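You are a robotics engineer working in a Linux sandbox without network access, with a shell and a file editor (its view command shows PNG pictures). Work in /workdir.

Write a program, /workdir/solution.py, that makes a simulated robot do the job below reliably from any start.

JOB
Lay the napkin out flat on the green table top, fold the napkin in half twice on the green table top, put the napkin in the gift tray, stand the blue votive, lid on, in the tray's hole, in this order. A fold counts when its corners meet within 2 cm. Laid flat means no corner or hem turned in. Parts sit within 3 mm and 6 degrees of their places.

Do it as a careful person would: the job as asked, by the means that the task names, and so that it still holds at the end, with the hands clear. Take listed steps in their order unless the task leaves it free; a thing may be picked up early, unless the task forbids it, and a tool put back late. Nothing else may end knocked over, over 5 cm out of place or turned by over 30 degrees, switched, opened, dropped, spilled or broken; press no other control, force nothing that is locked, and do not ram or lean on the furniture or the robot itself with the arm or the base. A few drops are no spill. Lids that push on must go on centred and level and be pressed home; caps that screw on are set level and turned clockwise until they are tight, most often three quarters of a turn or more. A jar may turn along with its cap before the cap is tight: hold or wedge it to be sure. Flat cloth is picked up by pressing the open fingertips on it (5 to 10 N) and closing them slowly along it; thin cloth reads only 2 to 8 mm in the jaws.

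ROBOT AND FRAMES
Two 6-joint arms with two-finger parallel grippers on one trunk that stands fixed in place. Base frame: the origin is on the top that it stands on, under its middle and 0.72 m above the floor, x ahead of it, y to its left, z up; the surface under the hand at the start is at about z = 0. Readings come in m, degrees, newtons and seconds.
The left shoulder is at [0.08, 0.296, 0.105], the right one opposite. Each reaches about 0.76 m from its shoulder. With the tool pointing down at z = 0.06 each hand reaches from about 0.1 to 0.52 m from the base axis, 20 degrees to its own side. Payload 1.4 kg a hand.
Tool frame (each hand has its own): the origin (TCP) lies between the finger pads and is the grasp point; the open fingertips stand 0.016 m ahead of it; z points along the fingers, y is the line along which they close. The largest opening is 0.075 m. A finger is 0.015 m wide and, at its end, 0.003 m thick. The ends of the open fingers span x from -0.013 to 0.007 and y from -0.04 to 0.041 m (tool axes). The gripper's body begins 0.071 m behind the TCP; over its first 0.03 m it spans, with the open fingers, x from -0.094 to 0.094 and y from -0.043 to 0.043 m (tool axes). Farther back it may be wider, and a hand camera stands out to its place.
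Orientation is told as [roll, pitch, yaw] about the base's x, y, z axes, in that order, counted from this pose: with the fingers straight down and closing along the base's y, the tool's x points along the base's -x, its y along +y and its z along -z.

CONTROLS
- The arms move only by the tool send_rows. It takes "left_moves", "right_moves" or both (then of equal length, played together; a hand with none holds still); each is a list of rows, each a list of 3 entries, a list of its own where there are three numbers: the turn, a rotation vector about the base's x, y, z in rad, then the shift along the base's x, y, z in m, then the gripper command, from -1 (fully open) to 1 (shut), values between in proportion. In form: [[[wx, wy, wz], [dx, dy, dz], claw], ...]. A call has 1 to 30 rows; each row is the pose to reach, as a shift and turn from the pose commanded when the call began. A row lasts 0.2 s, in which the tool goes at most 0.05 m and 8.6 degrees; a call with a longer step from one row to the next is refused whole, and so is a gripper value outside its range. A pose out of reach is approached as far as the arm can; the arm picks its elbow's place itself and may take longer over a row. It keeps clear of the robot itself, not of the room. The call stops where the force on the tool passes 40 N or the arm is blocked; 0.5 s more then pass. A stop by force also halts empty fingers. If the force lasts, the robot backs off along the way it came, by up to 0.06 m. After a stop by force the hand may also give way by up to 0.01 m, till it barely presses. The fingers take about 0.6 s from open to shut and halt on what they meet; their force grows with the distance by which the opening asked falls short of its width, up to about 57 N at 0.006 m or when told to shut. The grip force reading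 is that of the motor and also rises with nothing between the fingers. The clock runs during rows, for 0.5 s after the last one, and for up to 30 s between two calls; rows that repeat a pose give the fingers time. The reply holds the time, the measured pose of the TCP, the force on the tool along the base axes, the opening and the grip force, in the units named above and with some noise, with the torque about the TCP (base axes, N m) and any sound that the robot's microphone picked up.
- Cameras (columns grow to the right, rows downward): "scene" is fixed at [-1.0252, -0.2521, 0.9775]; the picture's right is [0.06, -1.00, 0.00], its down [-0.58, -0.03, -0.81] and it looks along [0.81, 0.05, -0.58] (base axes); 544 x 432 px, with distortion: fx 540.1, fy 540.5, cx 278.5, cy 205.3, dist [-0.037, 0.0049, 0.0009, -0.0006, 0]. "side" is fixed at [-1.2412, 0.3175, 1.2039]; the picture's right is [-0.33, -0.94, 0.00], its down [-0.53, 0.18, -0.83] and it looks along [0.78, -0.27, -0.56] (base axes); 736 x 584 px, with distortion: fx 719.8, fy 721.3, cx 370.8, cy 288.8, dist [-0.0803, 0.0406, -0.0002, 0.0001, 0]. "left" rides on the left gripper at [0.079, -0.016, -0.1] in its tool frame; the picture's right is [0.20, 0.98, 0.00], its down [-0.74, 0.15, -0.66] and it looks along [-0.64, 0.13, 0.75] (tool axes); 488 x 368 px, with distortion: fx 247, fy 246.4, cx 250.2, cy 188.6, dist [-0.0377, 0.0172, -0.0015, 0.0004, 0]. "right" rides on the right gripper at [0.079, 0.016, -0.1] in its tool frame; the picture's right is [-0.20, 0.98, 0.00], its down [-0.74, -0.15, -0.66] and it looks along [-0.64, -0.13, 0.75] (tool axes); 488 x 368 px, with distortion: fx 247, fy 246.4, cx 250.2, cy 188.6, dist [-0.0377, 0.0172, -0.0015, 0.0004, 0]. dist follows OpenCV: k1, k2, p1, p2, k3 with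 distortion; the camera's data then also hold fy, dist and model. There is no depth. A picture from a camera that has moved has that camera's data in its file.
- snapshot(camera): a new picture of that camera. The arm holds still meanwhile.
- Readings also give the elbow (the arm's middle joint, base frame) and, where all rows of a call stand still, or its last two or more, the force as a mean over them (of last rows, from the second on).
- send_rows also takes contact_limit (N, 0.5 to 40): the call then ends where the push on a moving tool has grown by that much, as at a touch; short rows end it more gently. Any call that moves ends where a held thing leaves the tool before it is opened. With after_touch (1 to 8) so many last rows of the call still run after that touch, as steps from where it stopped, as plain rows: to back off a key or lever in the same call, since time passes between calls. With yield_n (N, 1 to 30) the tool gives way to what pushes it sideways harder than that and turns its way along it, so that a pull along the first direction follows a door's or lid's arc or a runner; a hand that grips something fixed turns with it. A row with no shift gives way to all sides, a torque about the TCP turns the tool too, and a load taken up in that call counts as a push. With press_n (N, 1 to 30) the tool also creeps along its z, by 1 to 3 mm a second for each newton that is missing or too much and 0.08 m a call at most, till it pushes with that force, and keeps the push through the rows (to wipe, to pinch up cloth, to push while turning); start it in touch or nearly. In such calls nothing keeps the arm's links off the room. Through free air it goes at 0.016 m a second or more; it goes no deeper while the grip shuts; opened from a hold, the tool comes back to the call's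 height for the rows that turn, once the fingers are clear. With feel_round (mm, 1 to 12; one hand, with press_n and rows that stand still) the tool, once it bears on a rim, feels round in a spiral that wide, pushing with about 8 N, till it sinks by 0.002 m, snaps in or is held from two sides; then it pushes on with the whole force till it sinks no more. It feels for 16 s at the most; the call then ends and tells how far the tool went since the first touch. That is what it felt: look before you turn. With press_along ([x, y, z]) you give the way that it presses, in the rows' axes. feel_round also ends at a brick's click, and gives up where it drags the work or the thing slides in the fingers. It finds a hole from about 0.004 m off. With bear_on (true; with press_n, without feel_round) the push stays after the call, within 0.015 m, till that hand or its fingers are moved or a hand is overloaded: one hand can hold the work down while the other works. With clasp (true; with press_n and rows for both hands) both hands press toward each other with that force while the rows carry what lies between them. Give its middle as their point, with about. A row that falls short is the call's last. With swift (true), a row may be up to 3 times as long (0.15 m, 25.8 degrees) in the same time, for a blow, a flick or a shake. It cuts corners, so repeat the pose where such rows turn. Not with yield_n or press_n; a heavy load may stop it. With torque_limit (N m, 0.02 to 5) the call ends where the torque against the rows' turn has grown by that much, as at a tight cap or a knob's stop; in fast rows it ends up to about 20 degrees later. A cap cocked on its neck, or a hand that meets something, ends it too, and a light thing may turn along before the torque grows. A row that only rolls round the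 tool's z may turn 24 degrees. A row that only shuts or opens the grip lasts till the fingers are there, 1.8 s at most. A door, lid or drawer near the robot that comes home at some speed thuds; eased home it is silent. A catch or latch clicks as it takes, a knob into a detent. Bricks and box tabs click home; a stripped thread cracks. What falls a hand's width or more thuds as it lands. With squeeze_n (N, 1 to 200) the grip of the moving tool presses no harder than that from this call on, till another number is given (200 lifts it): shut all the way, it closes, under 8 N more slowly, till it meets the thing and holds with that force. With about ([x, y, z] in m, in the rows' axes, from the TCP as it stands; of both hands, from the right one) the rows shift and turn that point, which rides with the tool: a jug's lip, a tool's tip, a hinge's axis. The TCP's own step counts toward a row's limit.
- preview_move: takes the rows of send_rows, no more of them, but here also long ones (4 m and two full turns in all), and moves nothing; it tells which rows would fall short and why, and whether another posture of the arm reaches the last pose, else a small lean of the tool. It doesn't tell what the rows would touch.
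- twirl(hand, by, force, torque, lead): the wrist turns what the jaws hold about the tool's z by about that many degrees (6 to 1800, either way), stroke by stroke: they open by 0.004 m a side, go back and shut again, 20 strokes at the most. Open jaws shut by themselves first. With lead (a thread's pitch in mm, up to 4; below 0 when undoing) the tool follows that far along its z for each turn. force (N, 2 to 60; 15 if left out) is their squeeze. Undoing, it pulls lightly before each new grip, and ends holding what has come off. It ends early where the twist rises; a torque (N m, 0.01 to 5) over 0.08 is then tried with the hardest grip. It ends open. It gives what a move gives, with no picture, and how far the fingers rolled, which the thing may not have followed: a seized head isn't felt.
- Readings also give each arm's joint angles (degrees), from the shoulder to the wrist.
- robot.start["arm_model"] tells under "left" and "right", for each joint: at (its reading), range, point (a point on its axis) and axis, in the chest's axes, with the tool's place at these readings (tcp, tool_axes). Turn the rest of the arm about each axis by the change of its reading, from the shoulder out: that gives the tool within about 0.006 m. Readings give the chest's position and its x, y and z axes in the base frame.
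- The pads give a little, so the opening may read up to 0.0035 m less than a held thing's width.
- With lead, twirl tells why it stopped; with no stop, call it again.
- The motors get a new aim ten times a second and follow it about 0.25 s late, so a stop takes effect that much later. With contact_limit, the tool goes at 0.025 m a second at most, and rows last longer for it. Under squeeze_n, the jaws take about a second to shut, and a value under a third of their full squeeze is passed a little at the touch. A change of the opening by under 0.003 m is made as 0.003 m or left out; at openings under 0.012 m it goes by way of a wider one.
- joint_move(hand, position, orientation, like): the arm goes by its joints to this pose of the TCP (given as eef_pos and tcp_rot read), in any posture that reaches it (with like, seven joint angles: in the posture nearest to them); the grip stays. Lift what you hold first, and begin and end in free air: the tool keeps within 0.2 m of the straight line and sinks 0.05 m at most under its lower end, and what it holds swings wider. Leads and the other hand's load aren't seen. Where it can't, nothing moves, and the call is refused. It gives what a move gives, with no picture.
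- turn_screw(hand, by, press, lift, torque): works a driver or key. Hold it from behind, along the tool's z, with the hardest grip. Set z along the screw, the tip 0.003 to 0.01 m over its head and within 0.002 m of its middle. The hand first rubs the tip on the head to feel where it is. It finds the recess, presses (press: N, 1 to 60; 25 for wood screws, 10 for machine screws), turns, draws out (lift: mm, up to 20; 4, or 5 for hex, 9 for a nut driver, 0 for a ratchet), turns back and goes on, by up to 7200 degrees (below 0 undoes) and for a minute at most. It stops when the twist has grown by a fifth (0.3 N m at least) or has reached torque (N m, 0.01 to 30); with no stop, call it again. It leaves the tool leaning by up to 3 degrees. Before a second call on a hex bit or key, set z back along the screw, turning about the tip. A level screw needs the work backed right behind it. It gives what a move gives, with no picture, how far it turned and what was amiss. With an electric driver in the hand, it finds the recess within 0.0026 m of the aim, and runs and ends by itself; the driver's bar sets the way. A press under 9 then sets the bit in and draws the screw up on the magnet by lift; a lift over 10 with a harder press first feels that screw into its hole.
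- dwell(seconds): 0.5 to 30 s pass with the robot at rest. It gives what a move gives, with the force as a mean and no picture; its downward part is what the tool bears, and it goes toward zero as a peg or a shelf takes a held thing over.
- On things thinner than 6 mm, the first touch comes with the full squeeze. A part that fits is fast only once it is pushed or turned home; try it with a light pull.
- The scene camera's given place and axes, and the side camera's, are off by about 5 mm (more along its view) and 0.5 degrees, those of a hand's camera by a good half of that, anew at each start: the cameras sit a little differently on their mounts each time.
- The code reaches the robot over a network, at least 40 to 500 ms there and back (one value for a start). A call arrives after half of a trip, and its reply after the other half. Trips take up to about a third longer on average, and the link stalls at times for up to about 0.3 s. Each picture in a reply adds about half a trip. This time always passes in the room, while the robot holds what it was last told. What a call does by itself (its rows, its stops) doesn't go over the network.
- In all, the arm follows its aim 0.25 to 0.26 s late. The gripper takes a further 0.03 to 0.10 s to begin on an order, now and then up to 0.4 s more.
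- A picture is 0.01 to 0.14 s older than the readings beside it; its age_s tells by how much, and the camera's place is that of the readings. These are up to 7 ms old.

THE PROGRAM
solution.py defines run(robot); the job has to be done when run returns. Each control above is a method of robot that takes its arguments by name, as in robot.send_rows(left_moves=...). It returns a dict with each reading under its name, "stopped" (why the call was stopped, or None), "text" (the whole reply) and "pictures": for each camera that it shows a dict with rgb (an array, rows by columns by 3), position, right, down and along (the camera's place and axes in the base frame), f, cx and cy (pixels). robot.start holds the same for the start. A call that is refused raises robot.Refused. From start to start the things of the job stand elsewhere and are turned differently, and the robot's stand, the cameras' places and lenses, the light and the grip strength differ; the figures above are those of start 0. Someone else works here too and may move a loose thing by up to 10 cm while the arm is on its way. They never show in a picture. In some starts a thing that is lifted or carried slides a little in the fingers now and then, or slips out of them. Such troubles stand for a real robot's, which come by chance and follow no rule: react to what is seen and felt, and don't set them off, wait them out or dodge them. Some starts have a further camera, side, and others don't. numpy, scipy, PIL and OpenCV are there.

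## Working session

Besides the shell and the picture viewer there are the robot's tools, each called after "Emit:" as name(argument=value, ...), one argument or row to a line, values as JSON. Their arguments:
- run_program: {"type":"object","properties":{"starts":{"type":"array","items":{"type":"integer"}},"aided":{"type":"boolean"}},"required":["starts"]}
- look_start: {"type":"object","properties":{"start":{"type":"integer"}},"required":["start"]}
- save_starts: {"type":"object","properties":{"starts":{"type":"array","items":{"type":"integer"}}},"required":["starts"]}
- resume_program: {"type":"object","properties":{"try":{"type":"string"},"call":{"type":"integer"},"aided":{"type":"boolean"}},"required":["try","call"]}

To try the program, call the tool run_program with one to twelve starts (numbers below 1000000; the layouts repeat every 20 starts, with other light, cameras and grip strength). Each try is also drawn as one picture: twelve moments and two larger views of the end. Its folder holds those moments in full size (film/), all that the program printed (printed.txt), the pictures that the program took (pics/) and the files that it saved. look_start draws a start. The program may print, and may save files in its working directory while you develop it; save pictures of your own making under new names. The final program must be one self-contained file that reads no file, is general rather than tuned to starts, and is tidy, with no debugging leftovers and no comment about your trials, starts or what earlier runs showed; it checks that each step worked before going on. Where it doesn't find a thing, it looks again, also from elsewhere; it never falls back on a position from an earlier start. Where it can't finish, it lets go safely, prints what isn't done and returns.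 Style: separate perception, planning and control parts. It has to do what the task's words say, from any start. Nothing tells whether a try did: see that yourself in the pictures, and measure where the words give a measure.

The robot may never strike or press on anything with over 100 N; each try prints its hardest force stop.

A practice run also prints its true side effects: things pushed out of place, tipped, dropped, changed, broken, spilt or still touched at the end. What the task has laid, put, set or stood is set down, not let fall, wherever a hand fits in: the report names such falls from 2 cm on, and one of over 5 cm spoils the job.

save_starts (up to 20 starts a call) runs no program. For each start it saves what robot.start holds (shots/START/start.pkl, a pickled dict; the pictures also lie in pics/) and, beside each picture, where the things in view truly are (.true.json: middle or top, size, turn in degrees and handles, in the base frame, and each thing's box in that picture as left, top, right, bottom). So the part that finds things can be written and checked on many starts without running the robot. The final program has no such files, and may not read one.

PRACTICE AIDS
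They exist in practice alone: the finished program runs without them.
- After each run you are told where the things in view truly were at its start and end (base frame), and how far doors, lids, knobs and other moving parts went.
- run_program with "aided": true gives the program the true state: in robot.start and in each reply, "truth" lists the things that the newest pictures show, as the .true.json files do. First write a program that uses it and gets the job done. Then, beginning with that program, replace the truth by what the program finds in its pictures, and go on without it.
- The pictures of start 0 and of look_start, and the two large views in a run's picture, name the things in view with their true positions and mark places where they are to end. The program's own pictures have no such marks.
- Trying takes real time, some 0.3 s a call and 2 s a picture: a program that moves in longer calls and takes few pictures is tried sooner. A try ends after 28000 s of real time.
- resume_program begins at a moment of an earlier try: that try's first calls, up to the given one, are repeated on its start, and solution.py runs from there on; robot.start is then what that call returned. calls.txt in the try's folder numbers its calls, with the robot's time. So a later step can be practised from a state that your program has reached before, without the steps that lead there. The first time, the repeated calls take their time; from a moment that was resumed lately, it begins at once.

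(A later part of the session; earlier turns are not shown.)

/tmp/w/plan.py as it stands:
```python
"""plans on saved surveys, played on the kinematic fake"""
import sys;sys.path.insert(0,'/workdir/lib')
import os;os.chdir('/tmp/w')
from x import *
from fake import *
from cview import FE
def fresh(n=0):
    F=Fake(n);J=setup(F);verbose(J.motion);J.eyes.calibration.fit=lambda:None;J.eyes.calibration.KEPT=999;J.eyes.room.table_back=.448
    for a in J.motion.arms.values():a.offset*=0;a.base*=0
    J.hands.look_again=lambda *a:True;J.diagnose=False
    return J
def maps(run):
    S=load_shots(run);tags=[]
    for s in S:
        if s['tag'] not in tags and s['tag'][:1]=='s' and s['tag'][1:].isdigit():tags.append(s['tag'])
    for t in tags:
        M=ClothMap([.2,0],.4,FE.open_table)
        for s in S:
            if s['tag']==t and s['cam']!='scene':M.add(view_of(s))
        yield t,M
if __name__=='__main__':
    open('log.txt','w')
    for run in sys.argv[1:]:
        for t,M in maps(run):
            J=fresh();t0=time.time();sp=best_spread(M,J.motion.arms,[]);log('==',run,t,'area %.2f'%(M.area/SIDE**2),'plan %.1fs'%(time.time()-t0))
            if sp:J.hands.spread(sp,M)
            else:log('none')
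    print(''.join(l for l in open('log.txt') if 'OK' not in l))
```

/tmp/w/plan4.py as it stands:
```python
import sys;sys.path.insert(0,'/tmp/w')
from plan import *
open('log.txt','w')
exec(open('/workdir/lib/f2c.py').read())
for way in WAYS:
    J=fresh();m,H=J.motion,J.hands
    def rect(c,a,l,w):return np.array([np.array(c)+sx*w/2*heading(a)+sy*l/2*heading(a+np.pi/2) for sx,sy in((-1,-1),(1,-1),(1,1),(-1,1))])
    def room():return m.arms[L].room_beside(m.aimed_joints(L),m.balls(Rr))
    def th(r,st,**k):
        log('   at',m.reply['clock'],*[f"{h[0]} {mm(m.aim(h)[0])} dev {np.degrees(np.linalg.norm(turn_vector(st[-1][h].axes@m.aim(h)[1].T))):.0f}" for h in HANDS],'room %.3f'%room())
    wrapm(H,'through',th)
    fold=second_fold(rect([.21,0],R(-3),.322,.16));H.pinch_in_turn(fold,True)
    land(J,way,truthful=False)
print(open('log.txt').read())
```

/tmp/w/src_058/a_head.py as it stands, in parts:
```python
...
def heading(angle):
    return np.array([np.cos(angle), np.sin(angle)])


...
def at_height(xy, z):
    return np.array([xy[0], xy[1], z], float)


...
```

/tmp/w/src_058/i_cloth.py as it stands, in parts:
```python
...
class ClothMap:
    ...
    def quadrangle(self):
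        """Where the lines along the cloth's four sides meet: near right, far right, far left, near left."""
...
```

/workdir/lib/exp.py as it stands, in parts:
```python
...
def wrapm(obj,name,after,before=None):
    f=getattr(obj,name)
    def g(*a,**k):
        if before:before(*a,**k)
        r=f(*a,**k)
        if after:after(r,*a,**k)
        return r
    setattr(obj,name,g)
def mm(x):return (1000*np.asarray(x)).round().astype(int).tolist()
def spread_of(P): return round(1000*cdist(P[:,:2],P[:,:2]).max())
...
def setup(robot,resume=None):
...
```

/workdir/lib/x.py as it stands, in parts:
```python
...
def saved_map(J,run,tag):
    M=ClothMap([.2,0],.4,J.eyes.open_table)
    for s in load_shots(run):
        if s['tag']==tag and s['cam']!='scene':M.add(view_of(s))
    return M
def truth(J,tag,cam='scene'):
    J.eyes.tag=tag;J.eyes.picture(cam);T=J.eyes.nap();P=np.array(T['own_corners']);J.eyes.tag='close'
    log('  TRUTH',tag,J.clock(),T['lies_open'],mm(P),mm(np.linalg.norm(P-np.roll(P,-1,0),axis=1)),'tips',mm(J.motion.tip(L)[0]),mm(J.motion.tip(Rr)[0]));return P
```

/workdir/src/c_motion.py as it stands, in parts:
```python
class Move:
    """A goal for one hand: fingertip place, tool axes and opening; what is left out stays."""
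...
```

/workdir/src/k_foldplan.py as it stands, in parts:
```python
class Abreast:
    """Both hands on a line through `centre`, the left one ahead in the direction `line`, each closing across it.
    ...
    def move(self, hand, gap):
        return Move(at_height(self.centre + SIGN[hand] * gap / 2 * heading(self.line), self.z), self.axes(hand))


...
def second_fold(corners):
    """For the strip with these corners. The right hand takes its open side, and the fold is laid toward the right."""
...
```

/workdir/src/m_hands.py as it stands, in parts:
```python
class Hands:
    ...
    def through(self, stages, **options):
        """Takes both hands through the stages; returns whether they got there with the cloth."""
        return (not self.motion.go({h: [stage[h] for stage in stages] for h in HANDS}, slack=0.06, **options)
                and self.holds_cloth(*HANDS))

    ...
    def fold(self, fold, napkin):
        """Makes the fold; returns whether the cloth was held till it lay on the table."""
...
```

Emit:
resume_program(
  try="072_start114",
  call=88,
  aided=true,
)

```text
start 114: the program ran to its end; ended at 213 s after 8 calls; force stops 0; side effects: none; picture: runs/075_start114/film.png
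truly, at the start (base frame, m): napkin middle [0.154, -0.04, 0.018], its own corners [[0.105, 0.036, 0.001], [0.201, 0.016, 0.006], [0.183, -0.106, 0.037], [0.167, 0.019, 0.046]], 22% lying open; green table top top [0.198, -0.32, 0.0], turned 90.0 degrees; gift tray top [0.21, -0.707, 0.005], turned 90.0 degrees; votive candle middle [0.025, -0.567, 0.027], turned -104.0 degrees; votive lid middle [0.026, -0.754, 0.015], turned -2.0 degrees; gift tray middle [0.21, -0.67, 0.014], turned -90.0 degrees; door lever middle [0.472, 0.561, 0.301], turned to -0.0 degrees (shut 0.0, open 40.0)
truly, at the end (base frame, m): napkin middle [0.187, -0.065, 0.005], its own corners [[0.251, 0.018, 0.004], [0.24, 0.019, 0.001], [0.263, 0.008, 0.001], [0.251, -0.028, 0.001]], 26% lying open; green table top top [0.198, -0.32, 0.0], turned 90.0 degrees; gift tray top [0.21, -0.707, 0.005], turned 90.0 degrees; votive candle middle [0.025, -0.567, 0.027], turned -104.0 degrees; votive lid middle [0.026, -0.754, 0.015], turned -2.0 degrees
truly, parts that move: door lever turns from 0 (shut) to 40 (open) degrees: -0 at the start, -0 to -0 on the way, -0 at the end
```

Emit:
resume_program(
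  try="072_start114",
  call=88,
  aided=true,
)

```text
start 114: the program ran to its end; ended at 206 s after 6 calls; force stops 0; side effects: none; picture: runs/076_start114/film.png
truly, at the start (base frame, m): napkin middle [0.154, -0.04, 0.018], its own corners [[0.105, 0.036, 0.001], [0.201, 0.016, 0.006], [0.183, -0.106, 0.037], [0.167, 0.019, 0.046]], 22% lying open; green table top top [0.198, -0.32, 0.0], turned 90.0 degrees; gift tray top [0.21, -0.707, 0.005], turned 90.0 degrees; votive candle middle [0.025, -0.567, 0.027], turned -104.0 degrees; votive lid middle [0.026, -0.754, 0.015], turned -2.0 degrees; gift tray middle [0.21, -0.67, 0.014], turned -90.0 degrees; door lever middle [0.472, 0.561, 0.301], turned to -0.0 degrees (shut 0.0, open 40.0)
truly, at the end (base frame, m): napkin middle [0.184, -0.067, 0.005], its own corners [[0.249, 0.019, 0.004], [0.241, 0.02, 0.001], [0.255, 0.005, 0.001], [0.244, -0.03, 0.001]], 26% lying open; green table top top [0.198, -0.32, 0.0], turned 90.0 degrees; gift tray top [0.21, -0.707, 0.005], turned 90.0 degrees; votive candle middle [0.025, -0.567, 0.027], turned -104.0 degrees; votive lid middle [0.026, -0.754, 0.015], turned -2.0 degrees
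truly, parts that move: door lever turns from 0 (shut) to 40 (open) degrees: -0 at the start, -0 to -0 on the way, -0 at the end
```

```bash
cd /workdir; cat runs/07[456]_start114/log.txt; python3 lib/cv.py 4 2 70 074_start114: 075_start114: 076_start114:
```

```text
VARIANT 0
  TRUTH land t200 #2 0.07 [[264, 39, 34], [252, 26, 28], [274, 11, 36], [269, -1, 46]] [19, 28, 16, 42] tips [137, 14, 172] [248, 5, 175]
  TRUTH land t202 #4 0.07 [[267, 85, 33], [255, 71, 27], [277, 58, 36], [273, 52, 46]] [19, 27, 12, 36] tips [140, 63, 172] [251, 54, 175]
  TRUTH up t208 #8 0.26 [[251, 17, 5], [240, 16, 1], [263, 8, 1], [250, -28, 1]] [12, 24, 38, 45] tips [121, -141, 68] [242, -151, 73]
SPREAD 45 [[0, 14, 3], [-11, 13, -1], [12, 5, -1], [-1, -31, -1]]
VARIANT 1
  TRUTH land t200 #2 0.08 [[269, 86, 34], [256, 70, 27], [276, 52, 36], [272, 46, 46]] [22, 28, 12, 42] tips [141, 65, 171] [252, 54, 175]
  TRUTH land t206 #4 0.08 [[268, 87, 34], [256, 72, 27], [278, 55, 36], [273, 42, 47]] [20, 29, 18, 47] tips [141, 64, 172] [251, 55, 175]
  TRUTH up t212 #8 0.26 [[251, 18, 4], [240, 19, 1], [263, 8, 1], [251, -28, 1]] [11, 25, 38, 46] tips [122, -142, 69] [242, -151, 73]
SPREAD 48 [[0, 14, 2], [-11, 15, -1], [12, 4, -1], [0, -32, -1]]
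VARIANT 2
  TRUTH land t200 #2 0.12 [[271, 133, 3], [262, 129, 1], [273, 104, 1], [255, 67, 1]] [10, 27, 41, 68] tips [141, 94, 109] [251, 84, 110]
  TRUTH up t206 #6 0.26 [[249, 19, 4], [241, 20, 1], [255, 5, 1], [244, -30, 1]] [9, 21, 37, 49] tips [122, -142, 69] [242, -151, 73]
SPREAD 50 [[2, 16, 2], [-6, 16, -1], [8, 2, -1], [-3, -34, -1]]
```

View /workdir/view/b.png

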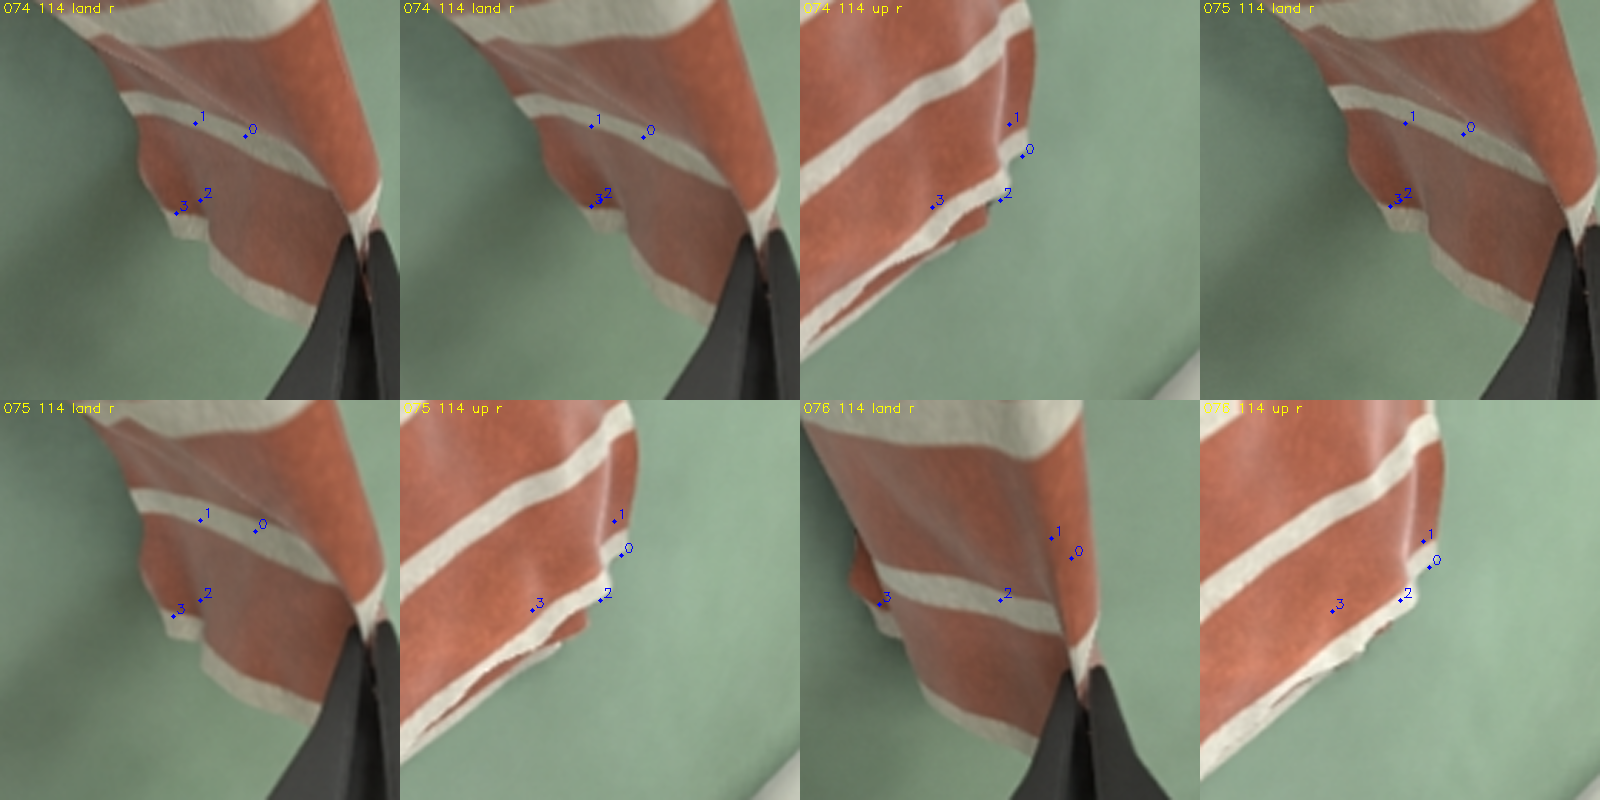

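```bash
cd /workdir
cat > lib/f2c.py <<'E'
def land(J,way,gap=.116,truthful=True,trail=R(86),end=(.187,-.11)):
    """way: list of calls, each (list of (run,z,tiltL,tiltR,speed,dz right), rest)"""
    m,H,e=J.motion,J.hands,J.eyes
    for stages,rest in way:
        st=[{h:Abreast(np.array(end)+run*heading(trail)+[.013*(z<.1 and run>.1 and a==-3),0],trail+np.pi/2,z+dz*(h==Rr),0,(a,b),True).move(h,np.sqrt(gap**2-dz**2)) for h in HANDS} for run,z,a,b,v,dz in stages]
        r=H.through(st,speed=[s[4] for s in stages],rest=rest)
        if truthful and rest:truth(J,'land',Rr)
    back=at_height(-heading(trail),0)
    m.go({h:Move(m.aim(h)[0]+.012*back,opening=.025) for h in HANDS},least_rows=4)
    m.go({h:[Move(m.aim(h)[0]+.025*back+UP*z) for z in (.003,.06)] for h in HANDS},speed=.1)
    if truthful:
        C=truth(J,'up',Rr);log('SPREAD',spread_of(C),mm(C-C.mean(0)))
WAYS=[
 [([(.13,.09,-3,37,.13,0),(.21,.17,-8,32,.15,.045)],1),([(.165,.13,-5,35,.15,.045)],1),([(.125,.095,-5,35,.15,.045)],1),([(.075,.06,-3,38,.15,.02)],1),([(.022,.027,0,40,.15,0),(0,.014,0,42,.15,0)],0)],
]
E
cat > solution.py <<'E'
import sys; sys.path.insert(0,'/workdir/lib')
from x import *
def run(robot):
    J=setup(robot,'068_start114');m,H,e=J.motion,J.hands,J.eyes;J.diagnose=False
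    exec(open('/workdir/lib/f2c.py').read(),globals())
    land(J,WAYS[0])
E
cd /tmp/w;  python3 plan4.py
```

```text
   pinch r t13 #4 [265, -3] lean -4 yaw -3 tip [268, -3, 6] 0.0015 OK
   pinch l t23 #8 [146, 3] lean 0 yaw 177 tip [146, 3, 6] 0.0015 OK
   at 25.7 l [148, 103, 170] dev 2 r [255, 96, 215] dev 22 room 0.011
   at 27.2 l [145, 58, 130] dev 12 r [252, 51, 175] dev 0 room 0.019
   at 28.5 l [142, 18, 95] dev 14 r [249, 11, 140] dev 0 room 0.021
   at 30.0 l [135, -31, 60] dev 6 r [249, -39, 80] dev 0 room 0.020
   at 31.5 l [129, -106, 14] dev 2 r [245, -114, 14] dev 0 room 0.018
```

Emit:
resume_program(
  try="072_start114",
  call=88,
  aided=true,
)

```text
start 114: the program ran to its end; ended at 213 s after 12 calls; force stops 0; side effects: none; picture: runs/077_start114/film.png
truly, at the start (base frame, m): napkin middle [0.154, -0.04, 0.018], its own corners [[0.105, 0.036, 0.001], [0.201, 0.016, 0.006], [0.183, -0.106, 0.037], [0.167, 0.019, 0.046]], 22% lying open; green table top top [0.198, -0.32, 0.0], turned 90.0 degrees; gift tray top [0.21, -0.707, 0.005], turned 90.0 degrees; votive candle middle [0.025, -0.567, 0.027], turned -104.0 degrees; votive lid middle [0.026, -0.754, 0.015], turned -2.0 degrees; gift tray middle [0.21, -0.67, 0.014], turned -90.0 degrees; door lever middle [0.472, 0.561, 0.301], turned to -0.0 degrees (shut 0.0, open 40.0)
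truly, at the end (base frame, m): napkin middle [0.189, -0.068, 0.008], its own corners [[0.248, 0.022, 0.01], [0.243, 0.022, 0.001], [0.254, 0.015, 0.004], [0.265, -0.045, 0.009]], 26% lying open; green table top top [0.198, -0.32, 0.0], turned 90.0 degrees; gift tray top [0.21, -0.707, 0.005], turned 90.0 degrees; votive candle middle [0.025, -0.567, 0.027], turned -104.0 degrees; votive lid middle [0.026, -0.754, 0.015], turned -2.0 degrees
truly, parts that move: door lever turns from 0 (shut) to 40 (open) degrees: -0 at the start, -0 to -0 on the way, -0 at the end
```

```bash
cd /workdir; cat runs/077_start114/log.txt; python3 lib/cv.py 4 3 70 077_start114: 058_start114:s3 060_start114:f1 068_start114:s0 071_start114:p 072_start114:p 072_start114:f2a
```

```text
  TRUTH land t201 #2 0.1 [[271, 140, 77], [274, 121, 71], [284, 118, 78], [283, 111, 87]] [20, 13, 11, 33] tips [151, 103, 168] [251, 91, 209]
  TRUTH land t203 #4 0.1 [[277, 105, 42], [274, 85, 34], [285, 78, 40], [282, 73, 51]] [22, 14, 12, 34] tips [145, 56, 129] [246, 51, 174]
  TRUTH land t205 #6 0.12 [[280, 52, 6], [272, 23, 1], [286, 9, 6], [282, 4, 14]] [30, 20, 10, 49] tips [143, 19, 94] [243, 9, 138]
  TRUTH land t207 #8 0.18 [[246, 76, 13], [266, 29, 1], [277, 18, 1], [277, -30, 6]] [52, 16, 48, 111] tips [135, -29, 57] [244, -40, 79]
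  TRUTH up t212 #12 0.26 [[248, 22, 10], [243, 22, 1], [254, 15, 4], [265, -45, 9]] [10, 13, 61, 69] tips [122, -142, 70] [243, -151, 74]
SPREAD 71 [[-5, 18, 4], [-10, 18, -5], [2, 12, -2], [13, -48, 3]]
```

View /workdir/view/b.png

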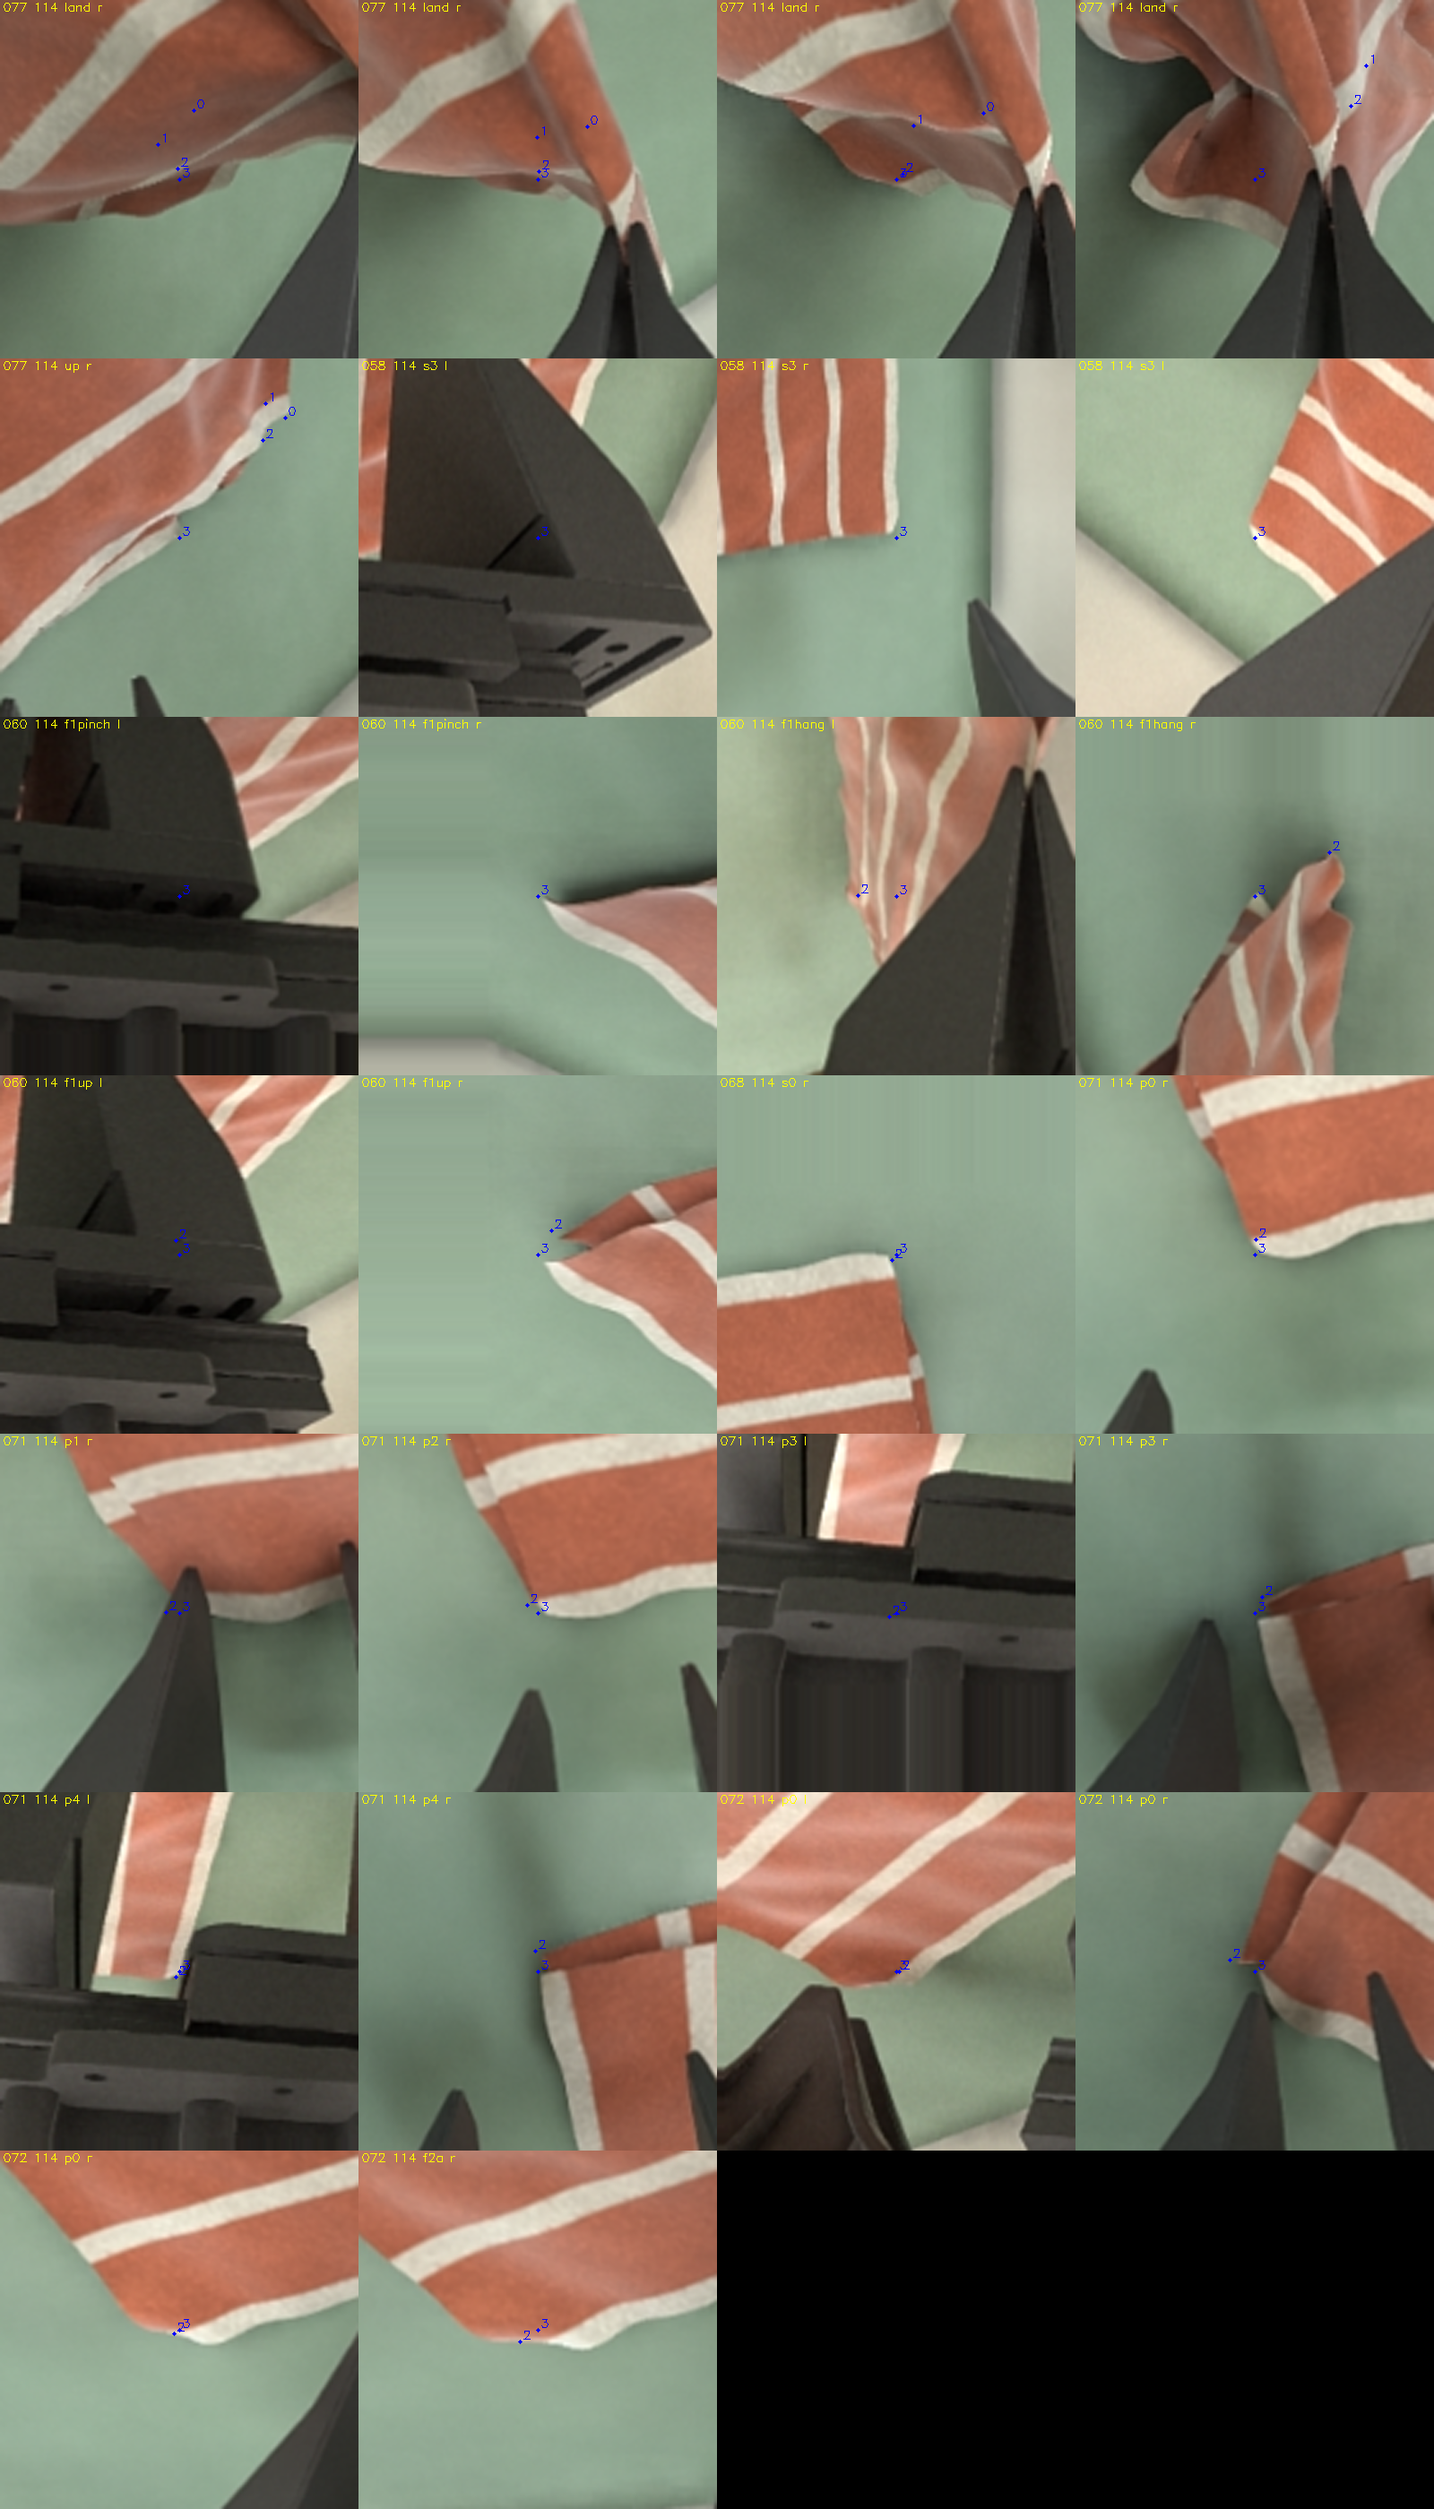

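```bash
cd /workdir
cat > solution.py <<'E'
import sys; sys.path.insert(0,'/workdir/lib')
from x import *
def run(robot):
    J=setup(robot,'068_start114');m,H,e=J.motion,J.hands,J.eyes;J.diagnose=False
    C=lambda:np.array(J.K['kin']['own_corners'])
    n=saved_map(J,'068_start114','s0');n.has_moved=lambda *a:False
    wrapm(H,'pinch',lambda r,ps,*a:truth(J,'f2a',list(ps)[0]))
    wrapm(H,'through',lambda r,st,**k:k.get('rest')==2 and truth(J,'f2hang',Rr))
    H.fold(second_fold(n.quadrangle()),n);P=truth(J,'up',Rr);log('SPREAD',spread_of(P))
E
```

```text
(no output)
```

Emit:
resume_program(
  try="071_start114",
  call=92,
  aided=true,
)

```text
start 114: the program ran to its end; ended at 223 s after 17 calls; force stops 0; side effects: none; picture: runs/078_start114/film.png
truly, at the start (base frame, m): napkin middle [0.154, -0.04, 0.018], its own corners [[0.105, 0.036, 0.001], [0.201, 0.016, 0.006], [0.183, -0.106, 0.037], [0.167, 0.019, 0.046]], 22% lying open; green table top top [0.198, -0.32, 0.0], turned 90.0 degrees; gift tray top [0.21, -0.707, 0.005], turned 90.0 degrees; votive candle middle [0.025, -0.567, 0.027], turned -104.0 degrees; votive lid middle [0.026, -0.754, 0.015], turned -2.0 degrees; gift tray middle [0.21, -0.67, 0.014], turned -90.0 degrees; door lever middle [0.472, 0.561, 0.301], turned to -0.0 degrees (shut 0.0, open 40.0)
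truly, at the end (base frame, m): napkin middle [0.196, -0.051, 0.004], its own corners [[0.27, 0.026, 0.01], [0.262, 0.031, 0.003], [0.288, 0.011, 0.002], [0.286, -0.006, 0.005]], 27% lying open; green table top top [0.198, -0.32, 0.0], turned 90.0 degrees; gift tray top [0.21, -0.707, 0.005], turned 90.0 degrees; votive candle middle [0.025, -0.567, 0.027], turned -104.0 degrees; votive lid middle [0.026, -0.754, 0.015], turned -2.0 degrees
truly, parts that move: door lever turns from 0 (shut) to 40 (open) degrees: -0 at the start, -0 to -0 on the way, -0 at the end
```

```bash
cd /workdir; cat runs/078_start114/log.txt; python3 lib/cv.py 4 2 70 078_start114:f2 078_start114:up
```

```text
FOLD t189 #0
   pinch r t202 #5 [265, -2] lean -4 yaw -3 tip [264, -3, 3] 0.0025 OK
  TRUTH f2a t202 #6 0.45 [[306, 130, 6], [298, 126, 1], [299, -133, 3], [299, -125, 5]] [10, 259, 8, 255] tips [236, 269, 153] [264, -3, 3]
   pinch l t213 #10 [151, 4] lean 0 yaw 177 tip [156, 4, 5] 0.002 OK
  TRUTH f2a t213 #11 0.43 [[295, 137, 6], [289, 133, 1], [297, -130, 3], [298, -121, 5]] [9, 263, 9, 258] tips [156, 4, 5] [267, -2, 10]
  TRUTH f2hang t217 #13 0.08 [[270, 91, 26], [261, 79, 20], [288, 64, 38], [285, 48, 46]] [16, 36, 18, 50] tips [142, 66, 165] [254, 53, 165]
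 fold done True t223 #16
  TRUTH up t223 #17 0.27 [[270, 26, 10], [262, 31, 3], [288, 11, 2], [286, -6, 5]] [12, 33, 17, 36] tips [126, -142, 68] [242, -151, 68]
SPREAD 44
```

View /workdir/view/b.png

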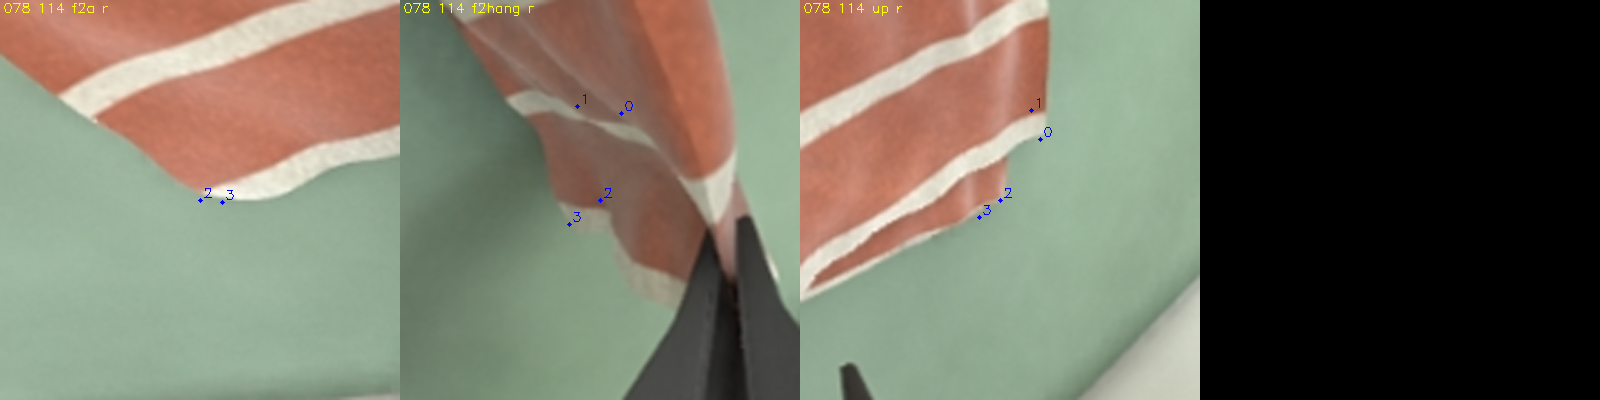

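```bash
cd /workdir
cat src/i_cloth.py; cat lib/cview.py
```

```text
SIDE = 0.312                             # the napkin
STRIPE_PERIOD, STRIPE_WIDTH = 0.039, 0.0097


class TopView:
    """A picture laid onto a level plane, one cell a millimetre; x runs along the columns."""

    CELL = 0.001

    def __init__(self, view, centre, reach, z=0.001):
        self.view, self.z = view, z
        self.origin = np.asarray(centre[:2], float) - reach
        steps = np.arange(0, 2 * reach, self.CELL)
        self.points = np.dstack(np.meshgrid(steps + self.origin[0], steps + self.origin[1], [z]))
        self.pixels = view.project(self.points).astype(np.float32)
        self.seen = view.shows(self.pixels)
        self.red, self.blue, self.light = (self.layer(x) for x in (view.colours.red, view.colours.blue, view.colours.light))

    def layer(self, image):
        return cv2.remap(image, self.pixels, None, cv2.INTER_LINEAR)

    def at(self, layer, xy):
        return sample_at(layer.astype(np.float32, copy=False), (np.asarray(xy) - self.origin) / self.CELL)

    def outline(self, mask):
        """The mask's outer contours, anticlockwise, with points a millimetre apart."""
        loops = []
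        for contour in cv2.findContours(mask.astype(np.uint8), cv2.RETR_EXTERNAL, cv2.CHAIN_APPROX_NONE)[0]:
            if len(contour) > 40:
                points = ndimage.gaussian_filter1d(contour[::-1, 0] * self.CELL + self.origin, 1.2, axis=0, mode="wrap")
                arc = np.r_[0, np.cumsum(np.linalg.norm(np.diff(points, axis=0), axis=1))]
                even = np.arange(0, arc[-1], self.CELL)
                loops.append(np.c_[np.interp(even, arc, points[:, 0]), np.interp(even, arc, points[:, 1])])
        return loops


class Corner:
    """A pointed place of the cloth's outline. `sides` are the directions of its two edges, the
    cloth lying to the left of the first; `score` tells how much it looks like a corner of the napkin."""

    def __init__(self, point, sides, score, hem=None, hemmed_side=None, eye=None):
        self.point, self.sides, self.score = point, sides, score
        self.hem, self.hemmed_side = hem, hemmed_side     # white hem or not; the side that the stripes run along
        self.eye = eye

    @property
    def inward(self):
        return unit(self.sides.sum(0))


class ClothView(TopView):
    """The napkin in one picture."""

    def __init__(self, view, centre, reach, open_table, z=0.001):
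        super().__init__(view, centre, reach, z)
        self.seen &= open_table(self.points, view.place)
        self._mend_clipping()
        orange = (self.red > 0.5) & (self.blue > -0.45 * self.red) & self.seen
        orange = cv2.morphologyEx(orange.astype(np.uint8), cv2.MORPH_OPEN, np.ones((3, 3), np.uint8))
        near = cv2.distanceTransform(1 - orange, cv2.DIST_L2, 3) < 0.016 / self.CELL
        self.cloth = ndimage.binary_opening((self.red > 0.135) & near & self.seen, iterations=2)
        self.table = self.seen & (self.red < 0.135)
        self.area = self.cloth.sum() * self.CELL ** 2

    def _mend_clipping(self):
        """Where the picture clips, white stripes lose their hue, and glare on the table looks like them."""
        level = self.layer(self.view.colours.brightest)
        disc = cv2.getStructuringElement(cv2.MORPH_ELLIPSE, (17, 17))
        glare = cv2.morphologyEx(((level > 226) & (self.red < 0.3)).astype(np.uint8), cv2.MORPH_OPEN, disc)
        glare = ndimage.binary_dilation(glare, iterations=6) & (self.red < 0.3)
        self.red = np.where(glare, 0.0, np.maximum(self.red, 0.25 * np.clip((level - 226) / 20, 0, 1))).astype(np.float32)

    def grain(self):
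        """The stripes' direction, as complex numbers with four times its angle, so that along and across are alike."""
        slope = sum(ndimage.gaussian_filter(self.red, 1.5, order) * part for order, part in (((0, 1), 1), ((1, 0), 1j)))
        return slope ** 4 / (np.abs(slope) ** 2 + 1e-12) * ndimage.binary_erosion(self.cloth, iterations=6)

    def edge_line(self, points):
        """A point and the direction of the line through a piece of outline, and how far the piece strays from it."""
        along = unit(points[-1] - points[0])
        outward, steps = np.array([along[1], -along[0]]), np.arange(-0.005, 0.0041, 0.0005)
        points = points + half_way(self.at(self.red, points[:, None] + steps[:, None] * outward), steps)[:, None] * outward
        middle = points.mean(0)
        direction = np.linalg.svd(points - middle, full_matrices=False)[2][0]
        direction *= np.sign(direction @ along)
        return middle, direction, float(np.std((points - middle) @ left_of(direction)))

    def corners(self):
        found = []
        for loop in self.outline(self.cloth):
            ahead, behind = np.roll(loop, -11, 0) - loop, np.roll(loop, 11, 0) - loop
            angle = (np.arctan2(behind[:, 1], behind[:, 0]) - np.arctan2(ahead[:, 1], ahead[:, 0])) % (2 * np.pi)
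            for i in np.nonzero((angle == ndimage.minimum_filter1d(angle, 21, mode="wrap")) & (angle < np.radians(135)))[0]:
                around = np.roll(loop, 30 - i, 0)[:61]
                outside = loop[i] + 0.006 * np.array([heading(a) for a in np.linspace(0, 6.28, 12)])
                if len(around) == 61 and self.at(self.seen, outside).min() > 0.5:
                    found.append(self._judge(around))
        return sorted(found, key=lambda c: -c.score)

    def _judge(self, around):
        """The corner at the middle of 61 points of outline."""
        (a, first, stray_a), (b, second, stray_b) = self.edge_line(around[35:50]), self.edge_line(around[11:26])
        sides, apex = np.array([first, -second]), around[30]
        angle = (bearing(sides[1]) - bearing(sides[0])) % (2 * np.pi)
        point = apex
        if np.radians(50) < angle < np.radians(140):
            point = crossing(a, first, b, second)
        blunt = max((apex - point) @ unit(sides.sum(0)) - 0.003, 0.0)
        if blunt > 0.003:
            point = apex
        steps = np.arange(0.003, 0.046, 0.0015)
        u, v = np.meshgrid(steps, steps, indexing="ij")
        patch = point + u[..., None] * sides[0] + v[..., None] * sides[1]
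        red = self.at(self.red, patch)
        whiteness = np.clip((np.percentile(red, 75) * 0.93 - red) / 0.36, 0, 1)
        weight = np.exp(-(u * u + v * v) / (2 * 0.02 ** 2)) * self.at(self.seen, patch)
        missing = np.average(red < 0.135, weights=weight + 1e-9)
        fits = []
        for hemmed_side, depth in enumerate((v, u)):
            for hem in (True, False):
                phase = wrap((depth if hem else -depth) - STRIPE_WIDTH / 2, STRIPE_PERIOD)
                phase = np.where(hem | (depth > STRIPE_WIDTH), phase, 1.0)
                white = np.clip((STRIPE_WIDTH / 2 - np.abs(phase)) / 0.004 + 0.5, 0, 1)
                fits.append((np.average(np.abs(white - whiteness), weights=weight + 1e-9), hem, hemmed_side))
        misfit, hem, hemmed_side = min(fits)
        faults = np.array([(angle - np.pi / 2) / np.radians(14), blunt / 0.002, max(stray_a, stray_b) / 0.0009,
                           misfit / 0.2, missing / 0.2])
        corner = Corner(point, sides, float(1 / (1 + 0.25 * faults @ faults) ** 2), hem, hemmed_side, self.view.place)
        corner.faults = faults
        return corner


class ClothMap:
    """The napkin as several pictures show it together."""

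    def __init__(self, centre, reach, open_table):
        self.centre, self.reach, self.open_table = centre, reach, open_table
        self.views = []

    def add(self, view):
        latest = ClothView(view, self.centre, self.reach, self.open_table)
        self.views.append(latest)
        self.table = np.any([v.table for v in self.views], axis=0)
        self.cloth = np.any([v.cloth for v in self.views], axis=0) & ~self.table
        if self.cloth.any():
            self.cloth &= largest_part(ndimage.binary_dilation(self.cloth, iterations=25))
        self.points = latest.points[self.cloth]
        self.area = self.cloth.sum() * latest.CELL ** 2

    def unseen_rim(self):
        """Points next to the cloth that no picture has shown yet."""
        grid = self.views[0]
        rim = ndimage.binary_dilation(self.cloth, iterations=10) & ~np.any([v.seen for v in self.views], axis=0)
        points = grid.points[rim]
        return points[self.open_table(points, np.array([0.2, 0.0, 1.0]))]

    def corners(self):
        """All pictures' corners, best first, each only once."""
        kept = []
        for corner in sorted((c for v in self.views for c in v.corners()), key=lambda c: -c.score):
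            if all(np.linalg.norm(corner.point - k.point) > 0.014 for k in kept):
                kept.append(corner)
        return kept

    @property
    def squarish(self):
        return self.area > 0.68 * SIDE ** 2 and self.rectangle()[1] > 0.78

    def square_corners(self):
        """The four corners of a napkin that lies nearly open, judged also by how well they fill out its quadrangle."""
        box, points, seen, found = self.quadrangle(), self.points[:, :2], self.corners(), []
        for i, vertex in enumerate(box):
            sides = np.array([unit(box[(i + 1) % 4] - vertex), unit(box[i - 1] - vertex)])
            depth = (points - vertex) @ unit(sides.sum(0))
            tip = points[depth < depth.min() + 0.002].mean(0)
            fill = 1 / (1 + (max(depth.min(), 0.0) / 0.012) ** 2)
            near = [c for c in seen if np.linalg.norm(c.point - tip) < 0.014 or c.score > 0.5 and np.linalg.norm(c.point - vertex) < 0.07]
            if near and near[0].score > 0.5:
                found.append(near[0])
            else:
                found.append(Corner(tip, sides, fill * (0.5 + 0.6 * (near[0].score if near else 0.0))))
        return found

    def edge_likeness(self, start, end):
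        """From 0 to 1: whether the cloth lies to the left of that line, with its stripes along or across it."""
        along = unit(end - start)
        share, depth = ((self.views[0].points[..., :2] - start) @ direction for direction in (along, left_of(along)))
        band = self.cloth & (depth > 0.0) & (depth < 0.05) & (share > 0.0) & (share < np.linalg.norm(end - start))
        grain = np.concatenate([view.grain()[band] for view in self.views])
        square = np.real(grain.sum() * np.exp(-4j * bearing(along))) / (np.abs(grain).sum() + 1e-9)
        return np.interp(square, [-0.5, 0.3], [0.4, 1.0]) * np.mean(depth[self.cloth] > -0.02) ** 1.5

    def edge_from(self, corner, side):
        """The outline from a corner on, along one of its sides, for as long as it leads away from it."""
        loops = self.views[0].outline(self.cloth)
        if not loops:
            return np.zeros((0, 2))
        loop = min(loops, key=lambda points: np.linalg.norm(points - corner.point, axis=1).min())[::1 - 2 * side]
        points = np.roll(loop, -np.argmin(np.linalg.norm(loop - corner.point, axis=1)), 0)[:340]
        distance = np.linalg.norm(points - corner.point, axis=1)
        astray = np.nonzero((np.maximum.accumulate(distance) > distance + 0.006)
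                            | (distance < 0.8 * np.arange(len(points)) * TopView.CELL - 0.012))[0]
        return points[:astray[0]] if len(astray) else points

    def has_moved(self, view, tolerance):
        """Whether a new picture shows bare table well inside the cloth's outline."""
        inside = cv2.distanceTransform(self.cloth.astype(np.uint8), cv2.DIST_L2, 3) > tolerance / TopView.CELL
        seen = ClothView(view, self.centre, self.reach, self.open_table)
        steep = np.linalg.norm(seen.points - view.place, axis=-1) < 1.7 * view.place[2]
        return np.sum(inside & steep & seen.table) > 300

    def rectangle(self):
        """The smallest rectangle round the cloth: its corners, anticlockwise, and the share that the cloth fills."""
        box = cv2.boxPoints(cv2.minAreaRect(self.points[:, :2].astype(np.float32) * 1000)).astype(float) / 1000
        box = box[np.argsort([bearing(p - box.mean(0)) for p in box])]
        return box, self.area / np.prod(np.linalg.norm(box[1:3] - box[:2], axis=1) + TopView.CELL)

    def quadrangle(self):
        """Where the lines along the cloth's four sides meet: near right, far right, far left, near left."""
        box, outline = self.rectangle()[0], np.vstack(self.views[0].outline(self.cloth))
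        lines = []
        for start, end in zip(box, np.roll(box, -1, 0)):
            along = unit(end - start)
            share, depth = (outline - start) @ along / np.linalg.norm(end - start), (outline - start) @ left_of(along)
            points = outline[(np.abs(share - 0.5) < 0.42) & (depth < 0.04)]
            line = cv2.fitLine(points.astype(np.float32) * 1000, cv2.DIST_L1, 0, 0.01, 0.01)[:, 0] if len(points) > 40 else None
            lines.append((start, along) if line is None else (line[2:] / 1000, line[:2].astype(float)))
        return np.array([crossing(*lines[i - 1], *lines[i]) for i in range(4)])
from dev import *
from draw import sheet
class FakeEyes(Eyes):
    def __init__(s,dy=0):
        class Rb: start=S0
        s.motion=Motion(Rb,MODEL);s.calibration=type('K',(),dict(extent=np.array([-.052,.446,-1.005+dy,.366+dy])))
FE=FakeEyes()
def draw_cloth(cv,corners=(),T=None,sc=1.0,box=None,txt=True):
    im=cv.layer(cv.view.rgb).copy();im[~cv.seen]//=2
    im=cv2.resize(im,None,fx=sc,fy=sc,interpolation=cv2.INTER_CUBIC)
    im=np.ascontiguousarray(im.transpose(1,0,2)[::-1,::-1]);N=im.shape[0]
    def px(p): q=(np.asarray(p[:2])-cv.origin)/cv.CELL*sc;return (int(N-1-q[1]),int(N-1-q[0]))
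    for c in corners:
        col=(255,255,0) if c.score>.5 else (0,255,255) if c.score>.25 else (90,90,90)
        for k,s in enumerate(c.sides): cv2.line(im,px(c.point),px(c.point+s*.02),(0,0,0) if k==c.hemmed_side and c.score>.25 else col,1,cv2.LINE_AA)
        if c.score>.1 and txt: cv2.putText(im,f"{c.score:.2f}{'W' if c.hem else 'O'}",tuple(np.add(px(c.point-c.inward*.016),[-20,4]).tolist()),0,.38,col,1,cv2.LINE_AA)
    if T:
        for k,p in enumerate(T['own_corners']):
            p=np.array(p);e=cv.view.place;g=e+(p-e)*(e[2]-cv.z)/(e[2]-p[2]);q=px(g);cv2.circle(im,q,2,(0,0,255),-1);cv2.putText(im,f'{k}'+(f'^{p[2]*1000:.0f}' if p[2]>.005 else ''),(q[0]+4,q[1]-3),0,.38,(0,0,255),1,cv2.LINE_AA)
    if box is not None:
        a,b=px([box[1],box[3]]),px([box[0],box[2]]);im=im[max(a[1],0):b[1],max(a[0],0):b[0]]
    return im
```

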